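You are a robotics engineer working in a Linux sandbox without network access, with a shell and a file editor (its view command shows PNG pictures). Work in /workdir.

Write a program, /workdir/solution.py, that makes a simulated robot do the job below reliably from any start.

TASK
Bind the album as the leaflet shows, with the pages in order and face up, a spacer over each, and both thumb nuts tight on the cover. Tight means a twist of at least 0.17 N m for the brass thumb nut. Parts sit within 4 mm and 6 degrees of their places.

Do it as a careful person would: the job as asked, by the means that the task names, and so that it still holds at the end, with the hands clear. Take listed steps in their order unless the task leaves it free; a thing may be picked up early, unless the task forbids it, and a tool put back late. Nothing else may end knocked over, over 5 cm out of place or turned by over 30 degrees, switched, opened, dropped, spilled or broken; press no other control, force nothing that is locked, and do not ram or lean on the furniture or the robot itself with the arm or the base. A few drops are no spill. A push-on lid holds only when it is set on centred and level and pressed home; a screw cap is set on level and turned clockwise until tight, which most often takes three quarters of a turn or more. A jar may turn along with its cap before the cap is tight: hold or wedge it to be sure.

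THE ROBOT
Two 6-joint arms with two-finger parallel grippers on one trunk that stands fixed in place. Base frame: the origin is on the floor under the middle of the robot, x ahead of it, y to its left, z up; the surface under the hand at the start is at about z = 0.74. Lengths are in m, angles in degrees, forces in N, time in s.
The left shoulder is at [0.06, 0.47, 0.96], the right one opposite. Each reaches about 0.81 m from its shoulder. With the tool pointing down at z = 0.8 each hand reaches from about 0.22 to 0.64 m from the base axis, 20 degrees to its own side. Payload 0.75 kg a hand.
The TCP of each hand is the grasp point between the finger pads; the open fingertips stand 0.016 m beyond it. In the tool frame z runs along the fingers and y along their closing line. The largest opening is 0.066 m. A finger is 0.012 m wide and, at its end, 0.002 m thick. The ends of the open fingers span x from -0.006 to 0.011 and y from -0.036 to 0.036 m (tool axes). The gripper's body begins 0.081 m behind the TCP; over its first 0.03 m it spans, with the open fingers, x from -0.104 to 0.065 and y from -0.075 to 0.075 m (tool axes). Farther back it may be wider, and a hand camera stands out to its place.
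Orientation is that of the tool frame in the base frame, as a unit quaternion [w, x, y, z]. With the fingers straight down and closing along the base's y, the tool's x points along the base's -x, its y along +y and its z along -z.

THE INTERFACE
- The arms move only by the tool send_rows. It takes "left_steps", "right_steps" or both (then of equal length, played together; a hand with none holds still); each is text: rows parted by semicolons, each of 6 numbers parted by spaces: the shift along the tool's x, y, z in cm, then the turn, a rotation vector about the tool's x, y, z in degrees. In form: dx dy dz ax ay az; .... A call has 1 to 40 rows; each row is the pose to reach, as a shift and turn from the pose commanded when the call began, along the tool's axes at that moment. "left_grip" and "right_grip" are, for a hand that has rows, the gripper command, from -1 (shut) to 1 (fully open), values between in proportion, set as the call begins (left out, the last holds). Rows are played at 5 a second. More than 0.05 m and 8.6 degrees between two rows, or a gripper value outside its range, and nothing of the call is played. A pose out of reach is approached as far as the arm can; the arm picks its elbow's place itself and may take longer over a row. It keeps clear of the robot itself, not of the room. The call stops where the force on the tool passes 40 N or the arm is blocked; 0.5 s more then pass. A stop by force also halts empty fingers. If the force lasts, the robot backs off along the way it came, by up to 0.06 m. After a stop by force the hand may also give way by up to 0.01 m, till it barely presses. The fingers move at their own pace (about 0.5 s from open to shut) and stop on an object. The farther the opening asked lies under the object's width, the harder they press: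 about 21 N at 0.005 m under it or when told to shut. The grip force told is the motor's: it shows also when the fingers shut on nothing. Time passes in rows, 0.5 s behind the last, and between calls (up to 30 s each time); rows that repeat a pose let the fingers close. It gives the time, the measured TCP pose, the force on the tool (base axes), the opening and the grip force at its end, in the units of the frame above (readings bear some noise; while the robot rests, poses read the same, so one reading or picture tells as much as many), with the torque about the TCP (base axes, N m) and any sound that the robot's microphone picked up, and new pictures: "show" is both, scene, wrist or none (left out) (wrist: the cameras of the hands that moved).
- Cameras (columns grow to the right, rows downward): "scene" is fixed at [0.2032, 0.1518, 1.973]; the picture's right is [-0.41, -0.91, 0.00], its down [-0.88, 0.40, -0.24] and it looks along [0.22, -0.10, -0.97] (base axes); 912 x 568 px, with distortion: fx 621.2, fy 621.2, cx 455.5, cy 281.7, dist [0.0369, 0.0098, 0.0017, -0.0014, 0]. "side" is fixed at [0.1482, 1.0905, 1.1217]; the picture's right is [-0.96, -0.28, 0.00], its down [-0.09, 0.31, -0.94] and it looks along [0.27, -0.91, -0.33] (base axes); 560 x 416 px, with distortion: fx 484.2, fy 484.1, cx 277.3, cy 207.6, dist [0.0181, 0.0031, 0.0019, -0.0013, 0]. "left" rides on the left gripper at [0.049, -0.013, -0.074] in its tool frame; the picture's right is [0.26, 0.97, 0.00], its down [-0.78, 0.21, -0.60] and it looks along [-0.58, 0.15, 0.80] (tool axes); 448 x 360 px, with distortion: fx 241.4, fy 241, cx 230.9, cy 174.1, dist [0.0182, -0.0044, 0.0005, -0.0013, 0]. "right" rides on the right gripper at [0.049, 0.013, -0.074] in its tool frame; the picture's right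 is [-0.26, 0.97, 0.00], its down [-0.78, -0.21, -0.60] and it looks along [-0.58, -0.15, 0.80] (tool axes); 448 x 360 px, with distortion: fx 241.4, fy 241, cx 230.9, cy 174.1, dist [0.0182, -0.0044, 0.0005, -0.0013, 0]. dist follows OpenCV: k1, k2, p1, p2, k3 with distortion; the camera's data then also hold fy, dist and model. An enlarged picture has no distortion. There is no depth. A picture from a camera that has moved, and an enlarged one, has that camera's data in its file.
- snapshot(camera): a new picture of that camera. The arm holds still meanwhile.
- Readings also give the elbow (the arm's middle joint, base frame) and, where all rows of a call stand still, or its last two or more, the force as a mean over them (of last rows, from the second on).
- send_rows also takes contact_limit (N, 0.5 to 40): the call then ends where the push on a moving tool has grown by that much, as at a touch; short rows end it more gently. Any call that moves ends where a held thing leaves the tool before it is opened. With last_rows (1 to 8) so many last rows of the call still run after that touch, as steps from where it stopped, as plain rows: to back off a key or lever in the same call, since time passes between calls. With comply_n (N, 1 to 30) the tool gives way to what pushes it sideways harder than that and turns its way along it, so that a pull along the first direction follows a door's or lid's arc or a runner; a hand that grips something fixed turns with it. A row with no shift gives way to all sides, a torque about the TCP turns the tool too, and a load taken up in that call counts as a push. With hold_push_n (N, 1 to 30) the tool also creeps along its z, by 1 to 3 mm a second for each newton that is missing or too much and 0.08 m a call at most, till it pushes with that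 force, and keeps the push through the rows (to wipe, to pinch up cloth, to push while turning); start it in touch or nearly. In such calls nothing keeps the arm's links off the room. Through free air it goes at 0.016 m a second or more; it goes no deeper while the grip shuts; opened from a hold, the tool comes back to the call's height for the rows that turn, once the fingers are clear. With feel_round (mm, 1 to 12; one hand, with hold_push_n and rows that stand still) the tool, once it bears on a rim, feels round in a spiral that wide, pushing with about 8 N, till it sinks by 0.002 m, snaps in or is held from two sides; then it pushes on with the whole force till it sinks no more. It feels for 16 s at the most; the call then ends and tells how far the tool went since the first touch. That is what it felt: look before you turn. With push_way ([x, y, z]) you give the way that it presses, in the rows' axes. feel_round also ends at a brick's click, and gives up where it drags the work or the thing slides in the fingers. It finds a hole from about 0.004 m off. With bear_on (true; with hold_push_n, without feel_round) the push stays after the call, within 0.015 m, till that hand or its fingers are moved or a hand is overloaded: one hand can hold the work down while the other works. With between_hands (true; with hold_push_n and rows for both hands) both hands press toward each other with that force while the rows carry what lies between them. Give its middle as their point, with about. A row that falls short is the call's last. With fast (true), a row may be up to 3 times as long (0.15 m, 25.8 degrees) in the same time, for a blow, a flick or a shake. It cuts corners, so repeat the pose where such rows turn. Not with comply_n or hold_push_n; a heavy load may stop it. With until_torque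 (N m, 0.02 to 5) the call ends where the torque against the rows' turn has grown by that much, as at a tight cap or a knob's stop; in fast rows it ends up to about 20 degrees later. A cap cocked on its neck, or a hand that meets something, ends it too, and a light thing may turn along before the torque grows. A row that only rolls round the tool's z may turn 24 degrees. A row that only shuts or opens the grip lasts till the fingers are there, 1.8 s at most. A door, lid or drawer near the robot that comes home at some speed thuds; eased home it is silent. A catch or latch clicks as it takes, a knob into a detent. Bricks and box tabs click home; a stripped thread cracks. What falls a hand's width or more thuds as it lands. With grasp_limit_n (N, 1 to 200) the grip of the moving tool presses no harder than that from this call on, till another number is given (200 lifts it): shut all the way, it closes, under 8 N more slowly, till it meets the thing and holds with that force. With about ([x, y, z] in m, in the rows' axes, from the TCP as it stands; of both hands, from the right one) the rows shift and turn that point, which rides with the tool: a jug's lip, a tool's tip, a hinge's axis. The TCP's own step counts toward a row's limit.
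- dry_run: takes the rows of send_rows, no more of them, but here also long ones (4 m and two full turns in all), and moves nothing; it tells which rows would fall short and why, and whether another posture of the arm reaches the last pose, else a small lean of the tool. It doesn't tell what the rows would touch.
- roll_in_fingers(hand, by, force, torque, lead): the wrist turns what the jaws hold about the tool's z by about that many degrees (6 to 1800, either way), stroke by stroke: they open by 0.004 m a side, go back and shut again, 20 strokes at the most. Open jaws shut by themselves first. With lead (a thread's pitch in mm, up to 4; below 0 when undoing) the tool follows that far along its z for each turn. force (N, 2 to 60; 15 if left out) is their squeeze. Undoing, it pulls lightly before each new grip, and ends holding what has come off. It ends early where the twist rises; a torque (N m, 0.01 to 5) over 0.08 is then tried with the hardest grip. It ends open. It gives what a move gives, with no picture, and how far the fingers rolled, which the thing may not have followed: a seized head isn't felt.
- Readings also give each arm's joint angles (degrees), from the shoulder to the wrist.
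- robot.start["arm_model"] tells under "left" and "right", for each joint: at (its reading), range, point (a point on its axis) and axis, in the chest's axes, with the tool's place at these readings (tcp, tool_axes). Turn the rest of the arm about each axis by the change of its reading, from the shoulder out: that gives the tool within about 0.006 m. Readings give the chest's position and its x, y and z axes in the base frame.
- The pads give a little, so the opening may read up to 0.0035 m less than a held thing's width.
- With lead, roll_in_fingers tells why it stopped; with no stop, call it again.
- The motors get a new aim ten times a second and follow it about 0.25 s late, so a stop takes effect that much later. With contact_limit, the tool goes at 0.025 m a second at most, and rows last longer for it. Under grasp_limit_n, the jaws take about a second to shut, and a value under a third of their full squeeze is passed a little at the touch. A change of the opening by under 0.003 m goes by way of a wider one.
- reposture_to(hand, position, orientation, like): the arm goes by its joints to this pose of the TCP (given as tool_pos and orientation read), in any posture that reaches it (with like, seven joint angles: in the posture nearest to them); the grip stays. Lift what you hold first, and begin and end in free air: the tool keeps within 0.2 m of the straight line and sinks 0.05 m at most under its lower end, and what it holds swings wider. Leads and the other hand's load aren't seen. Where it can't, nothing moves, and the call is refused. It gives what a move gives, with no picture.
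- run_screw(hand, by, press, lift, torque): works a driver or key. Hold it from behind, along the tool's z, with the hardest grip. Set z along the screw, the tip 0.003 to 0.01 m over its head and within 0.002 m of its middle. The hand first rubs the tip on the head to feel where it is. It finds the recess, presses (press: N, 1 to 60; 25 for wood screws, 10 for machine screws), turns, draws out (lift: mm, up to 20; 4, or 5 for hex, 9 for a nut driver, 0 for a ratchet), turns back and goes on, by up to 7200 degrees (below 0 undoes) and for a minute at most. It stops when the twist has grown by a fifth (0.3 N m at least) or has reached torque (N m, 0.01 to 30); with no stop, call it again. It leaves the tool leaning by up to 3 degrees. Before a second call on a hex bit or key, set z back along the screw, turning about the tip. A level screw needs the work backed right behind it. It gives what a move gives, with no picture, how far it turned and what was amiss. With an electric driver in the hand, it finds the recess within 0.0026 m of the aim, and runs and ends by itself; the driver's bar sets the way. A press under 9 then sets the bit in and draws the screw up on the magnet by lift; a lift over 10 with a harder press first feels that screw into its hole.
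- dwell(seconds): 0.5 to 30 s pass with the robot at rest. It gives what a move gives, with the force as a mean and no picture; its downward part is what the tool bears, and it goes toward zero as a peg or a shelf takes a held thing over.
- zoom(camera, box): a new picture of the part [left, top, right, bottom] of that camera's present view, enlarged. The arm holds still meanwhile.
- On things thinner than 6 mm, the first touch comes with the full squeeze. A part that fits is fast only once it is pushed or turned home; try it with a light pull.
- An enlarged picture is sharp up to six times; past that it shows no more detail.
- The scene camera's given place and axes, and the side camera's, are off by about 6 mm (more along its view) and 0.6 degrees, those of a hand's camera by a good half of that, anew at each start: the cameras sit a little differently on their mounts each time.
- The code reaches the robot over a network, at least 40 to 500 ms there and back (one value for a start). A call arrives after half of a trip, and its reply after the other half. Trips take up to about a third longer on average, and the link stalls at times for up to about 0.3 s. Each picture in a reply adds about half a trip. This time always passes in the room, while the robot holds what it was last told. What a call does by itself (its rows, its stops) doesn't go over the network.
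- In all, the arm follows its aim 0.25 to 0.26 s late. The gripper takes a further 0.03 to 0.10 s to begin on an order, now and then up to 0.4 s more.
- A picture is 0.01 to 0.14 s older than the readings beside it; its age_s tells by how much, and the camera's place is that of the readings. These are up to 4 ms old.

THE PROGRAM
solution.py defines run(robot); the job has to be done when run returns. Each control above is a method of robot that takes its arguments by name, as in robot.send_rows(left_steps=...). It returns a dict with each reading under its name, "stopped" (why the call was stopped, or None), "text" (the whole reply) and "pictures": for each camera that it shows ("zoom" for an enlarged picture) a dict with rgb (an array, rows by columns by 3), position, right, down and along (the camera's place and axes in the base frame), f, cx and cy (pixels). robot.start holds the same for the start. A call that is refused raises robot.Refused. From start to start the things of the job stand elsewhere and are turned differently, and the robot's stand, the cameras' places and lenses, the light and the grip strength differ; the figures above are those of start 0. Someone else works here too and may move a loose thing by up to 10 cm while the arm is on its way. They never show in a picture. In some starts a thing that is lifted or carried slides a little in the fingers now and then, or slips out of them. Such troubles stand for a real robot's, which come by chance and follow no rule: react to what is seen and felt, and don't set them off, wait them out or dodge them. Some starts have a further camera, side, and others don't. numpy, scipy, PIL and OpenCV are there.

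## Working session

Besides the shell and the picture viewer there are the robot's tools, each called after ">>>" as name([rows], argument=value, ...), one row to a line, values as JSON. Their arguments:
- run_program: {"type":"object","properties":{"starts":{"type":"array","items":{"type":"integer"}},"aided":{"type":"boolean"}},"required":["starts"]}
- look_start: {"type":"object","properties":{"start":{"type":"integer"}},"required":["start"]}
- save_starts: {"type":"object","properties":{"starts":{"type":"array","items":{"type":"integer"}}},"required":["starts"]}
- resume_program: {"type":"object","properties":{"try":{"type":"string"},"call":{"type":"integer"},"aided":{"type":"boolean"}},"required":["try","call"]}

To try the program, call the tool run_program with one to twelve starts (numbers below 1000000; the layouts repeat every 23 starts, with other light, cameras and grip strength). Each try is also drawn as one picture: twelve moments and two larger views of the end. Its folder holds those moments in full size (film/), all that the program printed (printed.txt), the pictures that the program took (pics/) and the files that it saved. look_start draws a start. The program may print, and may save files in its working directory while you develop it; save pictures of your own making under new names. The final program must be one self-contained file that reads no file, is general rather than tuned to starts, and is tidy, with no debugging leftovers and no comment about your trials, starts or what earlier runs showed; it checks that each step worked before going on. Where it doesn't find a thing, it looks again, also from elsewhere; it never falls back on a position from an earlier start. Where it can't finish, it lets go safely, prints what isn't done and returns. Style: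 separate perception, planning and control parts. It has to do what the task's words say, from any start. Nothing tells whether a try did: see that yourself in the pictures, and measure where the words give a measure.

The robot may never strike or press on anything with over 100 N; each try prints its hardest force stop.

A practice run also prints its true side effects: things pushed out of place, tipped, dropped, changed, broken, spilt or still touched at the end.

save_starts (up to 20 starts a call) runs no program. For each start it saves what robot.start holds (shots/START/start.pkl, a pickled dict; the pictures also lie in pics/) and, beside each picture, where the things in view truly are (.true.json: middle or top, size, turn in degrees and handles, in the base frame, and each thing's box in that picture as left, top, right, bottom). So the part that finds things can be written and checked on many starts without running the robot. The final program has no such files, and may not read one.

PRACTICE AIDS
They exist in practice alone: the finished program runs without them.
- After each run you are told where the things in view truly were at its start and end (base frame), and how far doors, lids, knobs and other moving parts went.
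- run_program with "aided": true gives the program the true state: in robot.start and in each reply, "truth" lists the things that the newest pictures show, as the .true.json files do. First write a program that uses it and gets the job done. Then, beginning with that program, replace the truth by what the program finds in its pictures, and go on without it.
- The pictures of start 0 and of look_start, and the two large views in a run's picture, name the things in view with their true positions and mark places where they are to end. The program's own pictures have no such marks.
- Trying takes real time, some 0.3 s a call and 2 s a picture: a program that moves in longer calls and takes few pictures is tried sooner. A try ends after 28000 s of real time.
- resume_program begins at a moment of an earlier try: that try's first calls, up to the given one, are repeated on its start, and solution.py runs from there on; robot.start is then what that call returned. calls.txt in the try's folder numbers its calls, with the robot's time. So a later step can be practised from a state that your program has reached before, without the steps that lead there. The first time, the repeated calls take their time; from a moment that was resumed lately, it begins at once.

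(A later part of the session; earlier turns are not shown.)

```bash
cd /workdir; cat dev/src/s5_arm.py dev/src/s6_job.py
```

```text
# =============================================================================
# Control: one arm
# =============================================================================

class Stopped(Trouble):
    """A call ended before its last row."""


class Arm:
    """Moves one hand to true poses, against sag, friction and reading errors."""

    def __init__(self, robot, side):
        self.robot, self.side = robot, side
        self.linkage = LINKAGES[side]
        self.reply = robot.start
        self.command = self.reading
        self.error = np.zeros(6)
        self.errors = []
        self.trim = np.zeros(6)
        self.mount = (shift(*-place_of(TIP)) @ shift(0.049, 0.013 * self.linkage.mirror, -0.0736)
                      @ turn(z=90 + 14.85 * self.linkage.mirror) @ turn(x=-36.65))

    def read(self, name):
        return self.reply[f"{self.side}_{name}"]

    @property
    def reading(self):
        w, x, y, z = self.read("orientation")
        pose = shift(*self.read("tool_pos"))
        pose[:3, :3] = Rotation.from_quat([x, y, z, w]).as_matrix()
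        return pose @ TIP

    @property
    def q(self):
        return self.linkage.joints(self.reading)

    @property
    def pose(self):
        """Where the hand truly is, as far as known."""
        return displaced(self.reading, self.error)

    def joints_at(self, pose):
        """The joint readings at a true pose."""
        return self.linkage.joints(displaced(pose, -self.error))

    def expect_error(self, pose):
        """The reading error to expect at a pose, from the nearest postures seen."""
        if not self.errors:
            return np.zeros(6)
        postures, errors = map(np.array, zip(*self.errors))
        distance = length((postures - self.linkage.joints(pose)) * [1, 1, 1, 1, 1, 0.15])
        weight = np.linspace(1, 2, len(errors)) / (distance + 3) ** 4
        return weight @ errors / (weight.sum() + 1 / 60 ** 4)

    def send(self, commands, grip=None, **options):
        """Plays a list of commanded poses."""
        if "show" in options:
            commands = commands + commands[-1:]
        if grip is not None:
            options[f"{self.side}_grip"] = float(np.clip(2 * grip / WIDEST - 1, -1, 1))
        for first in range(0, len(commands), 40):
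            batch = commands[first:first + 40]
            steps = [TIP @ inverse(self.command) @ pose @ inverse(TIP) for pose in batch]
            rows = [np.r_[100 * place_of(step), turn_of(step)] for step in steps]
            text = "; ".join(" ".join(f"{value:.4f}" for value in row) for row in rows)
            self.reply = self.robot.send_rows(**{f"{self.side}_steps": text}, **options)
            self.command = batch[-1]
            if self.reply["stopped"]:
                say("stopped", self.side, self.reply["stopped"])  # DEV
                self.command = self.aim_for(self.pose, self.q)
                raise Stopped(f"the {self.side} arm was {self.reply['stopped']}")
        if length(place_of(self.reading) - place_of(self.command)) > 0.035:
            say("short", self.side, self.reply["text"])  # DEV
            raise Trouble(f"the {self.side} arm fell short")

    def aim_for(self, pose, start):
        """The command that brings the joints from start to rest at a true pose."""
        q = self.joints_at(pose)
        least, most = self.linkage.play(q)
        way = np.clip((q - start) / 0.25, -1, 1)
        return self.linkage.hand(q - (least + most) / 2 + way * (most - least) / 2)

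    @staticmethod
    def line(start, end, step):
        change = offset(start, end)
        rows = int(max(length(change[:3]) / step, length(change[3:]) / 8.3)) + 1
        return [displaced(start, change * (row + 1) / rows) for row in range(rows)]

    def move(self, *poses, step=0.03, far=False, **options):
        """Goes through true poses on straight lines; if far, the reading error changes on the way."""
        commands, q = [self.command], self.q
        for pose in poses:
            if far:
                self.error = self.expect_error(pose)
            commands += self.line(commands[-1], self.aim_for(pose, q), step)
            q = self.joints_at(pose)
        self.send(commands[1:], **options)

    def aim_from_above(self, pose):
        """Joint angles at a true pose, the aims that bring them there while sinking, and a run-up to these."""
        q, below = self.joints_at(pose), self.joints_at(raised(pose, -0.01))
        least, most = self.linkage.play(q)
        way = np.where((below - q) * [0, 1, 1, 0, 1, 0] < 0, -1, 1)
        aim = q - np.where(way > 0, least, most) + self.trim
        return q, aim, aim - way * (most - least + 0.5)

    def settle(self, pose, learning=0.4, **options):
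        """Sinks to a true pose, each joint always coming from the same side, and learns from the miss."""
        q, aim, run_up = self.aim_from_above(pose)
        command, run_up = self.linkage.hand(aim), raised(self.linkage.hand(run_up), 3 * MM)
        self.send(self.line(self.command, run_up, 0.02) + [run_up] + self.line(run_up, command, 0.005) + [command],
                  **options)
        self.trim = np.clip(self.trim + learning * np.clip(q - self.q, -1, 1), -2, 2)

    def line_up(self, pose, points, tolerance):
        """Settles until some points, given at the pose, lie well over their places."""
        for attempt in range(12):
            self.settle(pose)
            miss = carry(self.pose @ inverse(pose), points) - points
            say("  settle", np.round(miss * 1e3, 2).tolist())  # DEV
            if length(miss * [1, 1, 0.3]).max() < tolerance * (1 + attempt / 12):
                break

    def sink(self, start, end, step=0.004):
        """Goes on from one true pose to a lower one, with the joints loaded as they are."""
        aim = self.linkage.joints(self.command) + self.aim_from_above(end)[1] - self.aim_from_above(start)[1]
        commands = self.line(self.command, self.linkage.hand(aim), step)
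        self.send(commands + commands[-1:])

    def roll(self, end, step, wait=0, **options):
        """Turns the last joint alone to an angle; tells whether a rising torque ended that."""
        angle = end - self.q[5]
        angles = np.r_[np.zeros(wait), np.linspace(0, angle, int(abs(angle) / step) + 2)[1:]]
        try:
            self.send([rolled(self.command, part) for part in angles], **options)
        except Stopped as stop:
            if "torque" not in str(stop):
                raise
            return True
        return False

    def reposture(self, pose):
        """Goes to a pose by the joints; this also tells the commanded pose anew."""
        tool = pose @ inverse(TIP)
        x, y, z, w = Rotation.from_matrix(tool[:3, :3]).as_quat()
        self.reply = self.robot.reposture_to(hand=self.side, position=place_of(tool).tolist(),
                                             orientation=[float(v) for v in (w, x, y, z)])
        self.command = pose
        self.error = self.expect_error(pose)

    def set_grip(self, opening, rows=3):
        self.send([self.command] * rows, grip=opening)

    def view(self, box=None):
        """The hand camera's newest view, or a part of it enlarged, with the fingers masked."""
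        picture = self.robot.zoom(camera=self.side, box=box)["pictures"]["zoom"] if box else self.reply["pictures"][self.side]
        view = View(picture, self.pose @ self.mount)
        for side in (1, -1):
            view.hide(carry(self.pose, finger_corners(self.read("opening"), side)))
        return view

    def take_bearings(self):
        """Corrects the hand's turn and height by the mat's grid in the newest picture; gives the view."""
        view = self.view()
        camera = pose_from_grid(view)
        if camera is not None:
            self.error = offset(self.reading, camera @ inverse(self.mount)) * [0, 0, 1, 1, 1, 1]
            self.errors.append((self.q, self.error))
            view.pose, view.levelled = self.pose @ self.mount, True
        return view


# =============================================================================
# Control: handling parts on the table
# =============================================================================

class Bench:
    """Both arms, the table and the loose parts on it."""

    def __init__(self, robot):
        self.robot = robot
        self.arms = {side: Arm(robot, side) for side in LINKAGES}
        self.drifts = {side: [] for side in LINKAGES}
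        self.loose, self.ghosts = list(KIT), []
        self.scene = self.planner = self.move = None
        self.mapped = False

    @property
    def album(self):
        return self.planner.album

    def set_up(self):
        """Calibrates the hand cameras against the wall and maps the table."""
        for arm in self.arms.values():
            for pitch in (80, 95, 65):
                arm.reposture(shift(0.40, arm.linkage.shoulder[1], 1.15) @ turn(y=-pitch) @ DOWN)
                picture = self.robot.zoom(camera=arm.side, box=[110, 55, 350, 248])["pictures"]["zoom"]
                mount, share = camera_mount(View(picture, arm.mount), arm.read("opening"))
                say("mount", arm.side, "%.2f" % share, mmdeg(offset(arm.mount, mount)))  # DEV
                if share > 0.8:
                    arm.mount = mount
                    break
            arm.reposture(berth(arm.side))
        view = View(self.robot.snapshot(camera="scene")["pictures"]["scene"])
        camera = pose_from_grid(view)
        self.scene = view.pose = view.pose if camera is None else camera
        self.planner = Planner(Table(view))
        say("table", camera is not None, np.round([self.planner.table.near, self.planner.table.left, self.planner.table.right, self.planner.table.leaflet[:, 0].min()], 3))  # DEV
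        self.map_things(view)

    def park(self, *sides):
        for side in sides or self.arms:
            if length(place_of(self.arms[side].pose) - place_of(berth(side))) > 0.06:
                self.travel(self.arms[side], berth(side), grip=WIDEST)

    def map_things(self, view=None):
        """Finds the loose parts with the scene camera; those that it misses stay on the map until a hand does too."""
        if view is None:
            self.park()
            view = View(self.robot.snapshot(camera="scene")["pictures"]["scene"], self.scene)
        known = [self.album] if self.album else []
        things = survey(view, self.planner.table, self.loose, known, self.ghosts)
        for old in self.planner.things:
            if old.kind in self.missing(things) and all(overlap(old, new) < 0.2 for new in things):
                things.append(old)
        self.planner.things, self.mapped = things, True
        say("map", len(things), "of", len(self.loose), [(t.kind.name, round(t.score, 2)) for t in things if t.score < 0.62])  # DEV
        note("map", view=view, things=[(t.kind.name, t.pose, t.score) for t in things])  # DEV

    def missing(self, things):
        """The kinds of the loose parts that are not among some things."""
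        return list((collections.Counter(self.loose) - collections.Counter(t.kind for t in things)).elements())

    def scan(self):
        """Looks for missing parts with the hand cameras, from places all over the table."""
        planner = self.planner
        for side, hand in scan_poses():
            if not self.missing(planner.things):
                break
            self.park(*(other for other in self.arms if other != side))
            self.travel(self.arms[side], hand, grip=WIDEST, show="wrist")
            view = self.arms[side].take_bearings()
            centre = place_of(hand) + 0.12 * unit((place_of(hand) - view.eye) * [1, 1, 0])
            planner.things += survey(view, planner.table, self.missing(planner.things), planner.standing,
                                     region=(centre, (0.24, 0.24)))
            say("scan", side, [k.name for k in self.missing(planner.things)])  # DEV
            note("scan", view=view)  # DEV

    def travel(self, arm, goal, load=None, **options):
        arm.move(*self.planner.route(arm.side, arm.pose, goal, load), step=0.045, far=True, **options)

    def carry_to(self, goal, **options):
        """Travels with the held thing."""
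        thing, side, grasp, _ = self.move
        body = np.c_[thing.kind.body, np.zeros(len(thing.kind.body))]
        self.travel(self.arms[side], goal, carry(inverse(grasp.hold), body), **options)
        if not self.holds(self.arms[side], grasp):
            raise Trouble(f"the {thing.kind.name} slipped out")

    def look(self, arm, thing, spread):
        """Places a thing anew from the hand camera's newest picture; gives how far it lay from the map's pose."""
        view = arm.take_bearings()
        pose, quality = spot(view, thing, spread)
        say("look", arm.side, thing.kind.name, "grid", view.levelled, "quality %.2f" % quality, "moved", mmdeg(offset(thing.pose, pose)), "err", mmdeg(arm.error)[2:])  # DEV
        note("look", view=view, kind=thing.kind.name, pose=pose, before=thing.pose, q=arm.q, error=arm.error, side=arm.side)  # DEV
        if quality < 1.15:
            self.planner.things.remove(thing)
            self.ghosts.append(thing)
            raise Trouble(f"the {thing.kind.name} is not where it was")
        change = offset(thing.pose, pose)
        thing.pose = pose
        return change

    def pick(self, move):
        """Takes a thing, guided by the hand's camera. Gives its hold, or None if the thing calls for a new plan."""
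        thing, side, grasp, goal = move
        arm = self.arms[side]
        if side == WATCHER:
            self.park(WORKER)
        elif goal is not None or thing.middle[1] > -0.24:
            self.park(WATCHER)
        self.planner.mishaps[grasp] += 1
        for height, spread in zip((0.11, 0.06) if thing.kind is BACK else (0.08, 0.03), (0.03, 0.008)):
            hover = thing.pose @ grasp.reach @ shift(z=-height)
            if spread > 0.01:
                self.travel(arm, hover, grip=WIDEST, show="wrist")
            else:
                arm.move(hover, show="wrist")
            change = self.look(arm, thing, spread)
            if (length(change[:3]) > spread or length(change[3:]) > 8
                    or arm.linkage.slack(arm.joints_at(thing.pose @ grasp.reach)) < 1):
                return None
            if spread > 0.01 and thing.score:
                self.drifts[side].append(change[:2])
        hand = thing.pose @ grasp.reach
        arm.move(hand @ shift(z=-0.016), grip=grasp.opening)
        arm.move(hand, step=0.01)
        say("grasp off", mmdeg(offset(hand, arm.pose)))  # DEV
        self.mapped = False
        arm.set_grip(0.0, rows=4)
        say("closed", arm.read("opening"), arm.read("finger_force"), "off", mmdeg(offset(hand, arm.pose)))  # DEV
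        if not self.holds(arm, grasp):
            raise Trouble(f"the fingers missed the {thing.kind.name}")
        self.planner.mishaps[grasp] -= 1
        self.move, thing.held = move, True
        return inverse(thing.pose) @ arm.pose

    @staticmethod
    def holds(arm, grasp):
        return (1.5 * MM if grasp.width < 10 * MM else 16 * MM) < arm.read("opening") < grasp.width + 5 * MM

    def let_go(self):
        thing, side, grasp, _ = self.move
        self.move, thing.held = None, False
        self.arms[side].set_grip(grasp.opening)

    def place(self, pose):
        """Carries the held thing to a pose on the table and lets go."""
        thing, side, grasp, _ = self.move
        arm, hand = self.arms[side], pose @ grasp.hold
        self.carry_to(raised(hand, 0.02))
        arm.move(raised(hand, -1.5 * MM), step=0.01)
        say("placed", arm.read("opening"), mmdeg(offset(hand, arm.pose)))  # DEV
        thing.pose, thing.score = pose, 0.0
        self.let_go()
        arm.move(raised(hand, 0.03))

    def fetch(self, kind):
        """Moves things until the back lies at its site, or the worker holds another kind ready for the posts."""
        for _ in range(16):
            if kind in self.missing(self.planner.things) and not any(t.kind is kind for t in self.planner.things):
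                self.map_things()
                self.scan()
            move = self.planner.next_move(kind) if self.mapped else self.planner.direct_move(kind)
            if move is None:
                self.map_things()
                continue
            say("move", move.thing.kind.name, move.side, "tilt", move.grasp.tilt, "rough" * int(move.grasp.rough), np.round(move.thing.middle[:2], 3), "->", None if move.pose is None else (np.round(move.pose[:2, 3], 3), round(yaw_of(move.pose))))  # DEV
            hold = self.pick(move)
            if hold is None:
                continue
            if move.pose is None:
                return hold
            self.place(shift(*np.median(self.drifts[move.side] or [(0, 0)], axis=0)) @ move.pose)
            if self.planner.is_site(move):
                return hold
        raise Trouble(f"the {kind.name} cannot be brought within reach")

    def use_up(self, thing):
        """Takes a thing off the list of loose parts."""
        if thing in self.planner.things:
            self.planner.things.remove(thing)
        self.loose.remove(thing.kind)

    def set_out_back(self):
        """Brings the back to where both arms can work on it."""
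        if self.missing(self.planner.things):
            self.scan()
        self.fetch(BACK)
        self.planner.album = next(thing for thing in self.planner.things if thing.kind is BACK)
        self.use_up(self.album)

    def stand_down(self):
        """Puts back what is held, opens the hands and takes them out of the way."""
        for side, arm in sorted(self.arms.items(), key=lambda item: item[0] != (self.move.side if self.move else WORKER)):
            if self.move and self.holds(arm, self.move.grasp):
                with contextlib.suppress(Trouble):
                    self.place(self.move.thing.pose)
            if self.move:
                self.let_go()
            if arm.read("opening") < 40 * MM:
                arm.set_grip(44 * MM)
            self.park(side)
            arm.reposture(berth(side))
        self.mapped = False
```

```bash
cd /workdir; cat dev/src/s7_bind.py dev/src/s8_nuts.py dev/src/s9_main.py
```

```text
# =============================================================================
# Control: binding
# =============================================================================

class Watch:
    """The watcher at its post, which tells where a part is on or over the posts."""

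    def __init__(self, bench):
        self.bench, self.arm = bench, bench.arms[WATCHER]
        self.album = self.between = self.wide = self.fix = self.post = None

    def take_post(self, count):
        """Brings the camera to the posts, unless it is there, and finds them."""
        if self.album is None:
            self.album = self.bench.album.pose
        for _ in range(3):
            hand = watch_pose(self.album)[0]
            miss = offset(hand, self.arm.pose)
            if self.post is self.arm.command and length(miss[:3]) < 0.015 and length(miss[3:]) < 3:
                break
            self.bench.travel(self.arm, hand, grip=WIDEST, show="wrist")
            self.wide = self.arm.take_bearings()
            self.post = self.arm.command
            self.fix = self.wide.pose @ inverse(View(self.arm.reply["pictures"][WATCHER]).pose)
            before = self.album  # DEV
            self.find_album(self.wide, count, 20 * MM)
            say("post", self.wide.levelled, mmdeg(self.arm.error)[2:], mmdeg(offset(before, self.album)))  # DEV
            note("post", view=self.wide, album=self.album, count=count)  # DEV

    def find_album(self, view, count, reach):
        """Measures the album and passes its pose on to the worker."""
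        pose, share = sight_album(view, self.album, count, reach)
        if share < 0.6:
            say("album share %.2f" % share)  # DEV
            pose, share = max([(pose, share)] + [sight_album(view, self.album @ turn(z=yaw), count, 40 * MM)
                                                 for yaw in (0, -6, 6, -12, 12)], key=lambda fit: fit[1])
        self.share = share  # DEV
        if share < 0.45:
            note("lost", view=view, album=self.album, count=count)  # DEV
            self.post = None
            raise Trouble("the album is not where it was")
        self.album = pose
        if self.between is None:
            self.between = self.bench.album.pose[:2, 3] - pose[:2, 3]
        self.bench.album.pose = flat(*pose[:2, 3] + self.between, yaw_of(pose))

    def shift_album(self, by):
        """Corrects where the worker takes the album to be."""
        self.between += by
        self.bench.album.pose = shift(*by) @ self.bench.album.pose

    def close_up(self):
        corners = self.wide.project(carry(self.album, [[-0.016, 0, 0], [0.14, 0, POST_TOP + 0.01]]))
        middle, half = corners.mean(0), (np.ptp(corners[:, 1]) / 2 + 5) * np.array([1.245, 1])
        box = [int(value) for value in np.r_[middle - half, middle + half].clip(0, np.tile(self.wide.size, 2))]
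        view = View(self.bench.robot.zoom(camera=WATCHER, box=box)["pictures"]["zoom"])
        self.wide.pose = view.pose = self.fix @ view.pose
        view.levelled = self.wide.levelled
        return view

    def locate(self, kind, guess, count, reach, held=True):
        """The pose of a part in the album's frame, and the share of its outline that fits."""
        view = self.close_up()
        before = self.album  # DEV
        pose, share = sight_part(view, kind, self.album @ guess, reach, held)
        if held and share < 0.75:
            pose, share = max((pose, share), sight_part(view, kind, self.album @ guess, 25 * MM, held),
                              key=lambda fit: fit[1])
        view.blocks.append(block(kind, pose, 1))
        note("sight", view=view, kind=kind.name, part=pose, before=before, guess=guess, count=count, reading=self.bench.arms[WORKER].reading, held=held, blocks=view.blocks)  # DEV
        self.find_album(view, count, 3 * MM)
        say("sight", kind.name, "share %.2f %.2f" % (share, self.share), "rel", np.round(offset(np.eye(4), inverse(self.album) @ pose) * [1e3, 1e3, 1e3, 1, 1, 1], 1), "surprise", mmdeg(offset(guess, inverse(self.album) @ pose)), "album", mmdeg(offset(before, self.album))[[0, 1, 2, 5]])  # DEV
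        return inverse(self.album) @ pose, share


class Binder:
    """Threads pages, spacers and the cover on the posts."""

    HOVER, PLUNGE = 2.5 * MM, 8 * MM
    HOLES = np.array([[0, y * MM, 0] for y in POSTS])

    def __init__(self, bench):
        self.bench, self.arm = bench, bench.arms[WORKER]
        self.watch = Watch(bench)
        self.count = 0
        self.hold = self.offered = None

    @property
    def album(self):
        return self.bench.album.pose

    @property
    def top(self):
        return level_of(self.count)

    @property
    def held(self):
        """The held part's pose in the album's frame."""
        return inverse(self.album) @ self.arm.pose @ inverse(self.hold)

    def hand_for(self, pose):
        return self.album @ pose @ self.hold

    def assume(self, pose):
        self.hold = inverse(self.album @ pose) @ self.arm.pose

    def measure(self, kind, reach):
        """Has the watcher tell where the held part is."""
        pose, share = self.watch.locate(kind, self.held, self.count, reach)
        if share < 0.5:
            raise Trouble(f"the {kind.name} is not in the hand as it should be")
        self.assume(pose)
        return pose

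    def offer(self, kind):
        """Brings a part over the posts and into the watcher's sight."""
        self.hold = self.bench.fetch(kind)
        self.offered = self.bench.move.thing
        options = {"show": "wrist"} if kind is SPACER else {}
        self.bench.carry_to(self.hand_for(shift(z=POST_TOP + 0.014)), **options)
        if options:
            self.arm.take_bearings()
        self.watch.take_post(self.count)
        expected = self.held
        pose = self.measure(kind, 10 * MM)
        self.watch.shift_album(-0.7 * offset(self.album @ expected, self.album @ pose)[:2])
        self.assume(pose)

    def thread(self, kind):
        """Gets both holes onto the posts."""
        for x, y in ((0, 0), (0, 0), (-0.8, 0), (0.8, 0), (0, 0.7), (0, -0.7), (-1.5, 0), (1.5, 0)):
            self.arm.settle(self.hand_for(shift(z=POST_TOP + 6 * MM)), 0.8)
            self.measure(kind, 3 * MM)
            goal = shift(x * MM, y * MM, POST_TOP + self.HOVER)
            self.arm.line_up(self.hand_for(goal), carry(self.album @ goal, self.HOLES), 0.42 * MM)
            self.arm.sink(self.hand_for(goal), self.hand_for(raised(goal, -self.PLUNGE)), 0.002)
            holes = carry(self.measure(kind, 4 * MM), self.HOLES)
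            if holes[:, 2].max() < POST_TOP - 2 * MM and length((holes - self.HOLES)[:, :2]).max() < 3 * MM:
                return
        raise Trouble(f"the {kind.name} does not go on the posts")

    def lower(self, kind):
        """Slides the threaded part down, lets go of it there and rises."""
        with contextlib.suppress(Trouble):
            self.arm.sink(self.arm.pose, self.hand_for(shift(z=self.top + 2 * MM)), 0.008)
            self.measure(kind, 4 * MM)
            self.arm.sink(self.arm.pose, self.hand_for(shift(z=self.top - 0.5 * MM)))
        self.bench.let_go()
        self.arm.move(raised(self.arm.pose, TABLE + OVER_POSTS - self.arm.pose[2, 3]))

    def is_seated(self, kind):
        """Whether the part lies on the stack with the posts through its holes."""
        self.watch.take_post(self.count)
        seat = shift(z=self.top)
        pose, share = self.watch.locate(kind, seat, self.count, 3 * MM, held=False)
        return share > 0.6 and length(carry(pose, self.HOLES) - carry(seat, self.HOLES)).max() < 3.2 * MM

    def add(self, kind):
        """Puts the next part on the stack, unless an earlier attempt has left it there."""
        if not (self.offered and self.is_seated(kind)):
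            self.offered = None
            self.offer(kind)
            self.thread(kind)
            self.lower(kind)
            if not self.is_seated(kind):
                raise Trouble(f"the {kind.name} does not lie on the stack")
        self.bench.use_up(self.offered)
        self.count, self.offered = self.count + 1, None
        self.bench.album.top = self.top


class Fastener:
    """Runs the thumb nuts down the posts and tightens them, guided by the worker's own camera."""

    CLOSE_UP = [90, 30, 370, 255]
    HOVER, PLUNGE, HIGH = 2.5 * MM, 8 * MM, 38 * MM
    STARTED, SEATED, PITCH = POST_TOP - 4 * MM, level_of(len(STACK)), 0.8 * MM
    OPEN, STROKE = 50 * MM, 150
    SNUG, TIGHT = 0.08, 0.24
    GRIP = Grasp(NUT, ((0, 0, 2.3 * MM), 90, 24 * MM), 180, 0).hold

    def __init__(self, bench):
        self.bench, self.arm = bench, bench.arms[WORKER]
        self.hold = None
        self.play = np.eye(4)
        self.begun = set()

    def post(self, y):
        """The frame at the foot of a post."""
        return self.bench.album.pose @ shift(y=y * MM) @ self.play

    def find_cover(self, view, reach, yaws=(0,)):
        """Takes the album's pose from that of its cover."""
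        lift = shift(z=self.SEATED - COVER.thickness)
        pose, share = sight_cover(view, self.bench.album.pose @ lift, reach, yaws)
        say("cover share %.2f" % share, mmdeg(offset(self.bench.album.pose @ lift, pose)))  # DEV
        note("cover", view=view, pose=pose, guess=self.bench.album.pose @ lift)  # DEV
        if share < 0.45:
            raise Trouble("the album is not where it was")
        self.bench.album.pose = flat(*pose[:2, 3], yaw_of(pose), pose[2, 3] - lift[2, 3])

    def come_over(self, y):
        """Takes the hand high over a post, with its camera over the cover, and finds the album."""
        self.bench.park(WATCHER)
        self.play = np.eye(4)
        hover = self.post(y) @ shift(z=POST_TOP + self.HIGH) @ self.hold
        if self.bench.move:
            self.bench.carry_to(hover, show="wrist")
        else:
            self.bench.travel(self.arm, hover, grip=self.OPEN, show="wrist")
        self.find_cover(self.arm.take_bearings(), 15 * MM, (0, -5, 5, -10, 10))

    def measure(self, y, with_post=False):
        """Finds the held nut and the album in a close-up; gives the nut's pose at the post."""
        view = self.arm.view(self.CLOSE_UP)
        nut, share = sight_nut(view, self.arm.pose @ inverse(self.hold), 4 * MM, 1.5 * MM)
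        say("held nut share %.2f" % share, mmdeg(offset(self.arm.pose @ inverse(self.hold), nut)))  # DEV
        note("nut", view=view, pose=nut)  # DEV
        if share < 0.4:
            raise Trouble("the nut is not in the hand as it should be")
        self.hold = inverse(nut) @ self.arm.pose
        view.hide(carry(nut, [[*corner, z] for corner in 1.08 * NUT.body for z in (0, NUT.thickness)]))
        self.find_cover(view, 4 * MM)
        if with_post:
            foot = self.bench.album.pose @ shift(y=y * MM)
            pose, share = sight_post(view, foot)
            self.play = shift(*np.clip(place_of(inverse(foot) @ pose)[:2], -MM, MM) * (share > 0.5))
            say("post share %.2f" % share, np.round(place_of(inverse(foot) @ pose) * 1e3, 2))  # DEV
        say("nut rel", np.round(offset(np.eye(4), inverse(self.post(y)) @ nut) * [1e3, 1e3, 1e3, 1, 1, 1], 2))  # DEV
        return inverse(self.post(y)) @ nut

    def start_nut(self, y):
        """Sets a nut on a post and gives it its first turn."""
        hold = self.bench.fetch(NUT)
        thing = self.bench.move.thing
        self.hold = turn(z=-np.degrees(np.arctan2(hold[1, 0], hold[0, 0]))) @ hold
        self.come_over(y)
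        self.arm.settle(self.post(y) @ shift(z=POST_TOP + self.HIGH) @ self.hold, 0.8)
        self.measure(y, with_post=True)
        for dx, dy in ((0, 0), (0, 0), (0.9, 0), (-0.9, 0), (0, 0.9), (0, -0.9)):
            self.arm.settle(self.post(y) @ shift(z=POST_TOP + 6 * MM) @ self.hold, 0.8)
            self.measure(y)
            nut = self.post(y) @ shift(dx * MM, dy * MM, POST_TOP + self.HOVER)
            self.arm.line_up(nut @ self.hold, place_of(nut)[None], 0.45 * MM)
            self.arm.sink(nut @ self.hold, raised(nut, -self.PLUNGE) @ self.hold, 0.002)
            say("plunged", mmdeg(offset(self.post(y), self.arm.pose @ inverse(self.hold))))  # DEV
            place = place_of(self.measure(y))
            if place[2] < (POST_TOP + self.STARTED) / 2 and length(place[:2]) < 2 * MM:
                break
        else:
            raise Trouble("the nut does not go on its post")
        self.begun.add(y)
        self.bench.use_up(thing)
        try:
            self.arm.roll(self.STROKE, 23, until_torque=self.SNUG)
        finally:
            self.bench.let_go()

    def find_nut(self, y):
        """Goes with open fingers to the nut on a post; gives its pose, or None if it is not there."""
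        self.hold = self.GRIP
        self.come_over(y)
        guess = self.post(y) @ shift(z=(self.STARTED + self.SEATED) / 2)
        self.arm.settle(raised(guess, 0.018) @ self.GRIP, 0.8)
        view = self.arm.view(self.CLOSE_UP)
        nut, share = sight_nut(view, guess, 4 * MM, 2 * MM)
        say("find nut share %.2f" % share, mmdeg(offset(self.post(y), nut)))  # DEV
        note("nut", view=view, pose=nut)  # DEV
        return nut if share > 0.5 else None

    def take_hold(self, nut):
        """Turns the open hand back, centres it on a nut and grips; gives the nut's pose."""
        self.arm.roll(-self.STROKE, 23, grip=self.OPEN, show="wrist")
        for _ in range(3):
            view = self.arm.view()
            seen, share = sight_nut(view, nut, 5 * MM, 0.5 * MM)
            say("regrip share %.2f" % share, mmdeg(offset(nut, seen))[:3])  # DEV
            note("nut", view=view, pose=seen)  # DEV
            if share < 0.4:
                raise Trouble("the nut is not on its post")
            self.bench.album.pose = shift(*offset(nut, seen)[:2]) @ self.bench.album.pose
            nut = flat(*seen[:2, 3], np.degrees(np.arctan2(*self.arm.pose[1::-1, 0])), nut[2, 3])
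            miss = offset(nut @ self.GRIP, self.arm.pose)
            say("  miss", mmdeg(miss))  # DEV
            if length(miss[:2]) < 1.1 * MM and abs(miss[2]) < 1.2 * MM and length(miss[3:]) < 1.3:
                break
            self.arm.settle(nut @ self.GRIP, 0.6, show="wrist")
        self.arm.move(self.arm.pose, grip=32 * MM)
        self.arm.set_grip(0.0)
        say("gripped", self.arm.read("opening"))  # DEV
        if not 18 * MM < self.arm.read("opening") < 26 * MM:
            raise Trouble("the fingers missed the nut")
        return nut

    def drive(self, nut, snug=False):
        """Runs a nut down stroke by stroke, then tightens it until it hardly yields after a new grip."""
        seat = self.bench.album.pose[2, 3] + self.SEATED
        for _ in range(16):
            nut = self.take_hold(nut)
            start = self.arm.q[5]
            if snug:
                stopped = self.arm.roll(start + 80, 4, wait=2, hold_push_n=10, until_torque=self.TIGHT)
            else:
                stopped = self.arm.roll(self.STROKE, 23, until_torque=self.SNUG)
            advance = self.arm.q[5] - start
            say("stroke", "snug" * snug, stopped, "%.0f" % advance, self.arm.read("opening"), self.arm.read("moment"), "z %.1f" % ((nut[2, 3] - TABLE) / MM))  # DEV
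            gripping = self.arm.read("opening") > 18 * MM
            self.arm.set_grip(self.OPEN, rows=2)
            if snug and not stopped:
                raise Trouble("the nut turns on without getting tight")
            if snug and gripping and advance < 12:
                return
            snug = stopped
            nut = raised(nut, -np.clip(advance / 360 * self.PITCH, 0, max(nut[2, 3] - seat, 0)))
        raise Trouble("the nut does not get tight")

    def fasten(self, y):
        """Puts a nut on a post, unless it is there, and makes it tight."""
        nut = self.find_nut(y) if y in self.begun else None
        if nut is None:
            if y in self.begun:
                self.begun.remove(y)
                self.bench.loose.append(NUT)
            self.start_nut(y)
            nut = self.post(y) @ shift(z=self.STARTED - self.PITCH / 2)
        self.drive(nut)

    def check(self, y):
        """Sees that a nut sits on the cover, and tries it once more."""
        nut = self.find_nut(y)
        if nut is None or (inverse(self.post(y)) @ nut)[2, 3] > self.SEATED + 2.5 * MM:
            raise Trouble("the nut does not sit on the cover")
        self.drive(self.post(y) @ shift(z=self.SEATED), snug=True)


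# =============================================================================
# The job
# =============================================================================

def steps_of(bench):
    binder, fastener = Binder(bench), Fastener(bench)
    return ([("mapping the table", bench.set_up), ("setting out the back", bench.set_out_back)]
            + [(f"threading the {kind.name}", functools.partial(binder.add, kind)) for kind in STACK]
            + [("fastening a nut", functools.partial(fastener.fasten, y)) for y in POSTS]
            + [("checking a nut", functools.partial(fastener.check, y)) for y in POSTS])


def work(bench, steps):
    """Takes the steps in order, each in several attempts; gives the names of those that are not done."""
    troubles = (Trouble, bench.robot.Refused, ValueError, cv2.error)

    def stand_down():
        for _ in range(3):
            with contextlib.suppress(*troubles):
                return bench.stand_down()
            say("stand down failed")  # DEV

    for index, (name, step) in enumerate(steps):
        checkpoint(name, (bench, steps[index:]))  # DEV
        for _ in range(6):
            try:
                step()
                break
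            except troubles as trouble:
                print(f"While {name}: {trouble}")
                say("TROUBLE", name, trouble, "" if isinstance(trouble, Trouble) else traceback.format_exc())  # DEV
                stand_down()
        else:
            return [name for name, _ in steps[index:]]
    stand_down()
    return []


def run(robot):
    bench = Bench(robot)
    undone = work(bench, steps_of(bench))
    print("Not done: " + ", ".join(undone) if undone else "The album is bound.")
```

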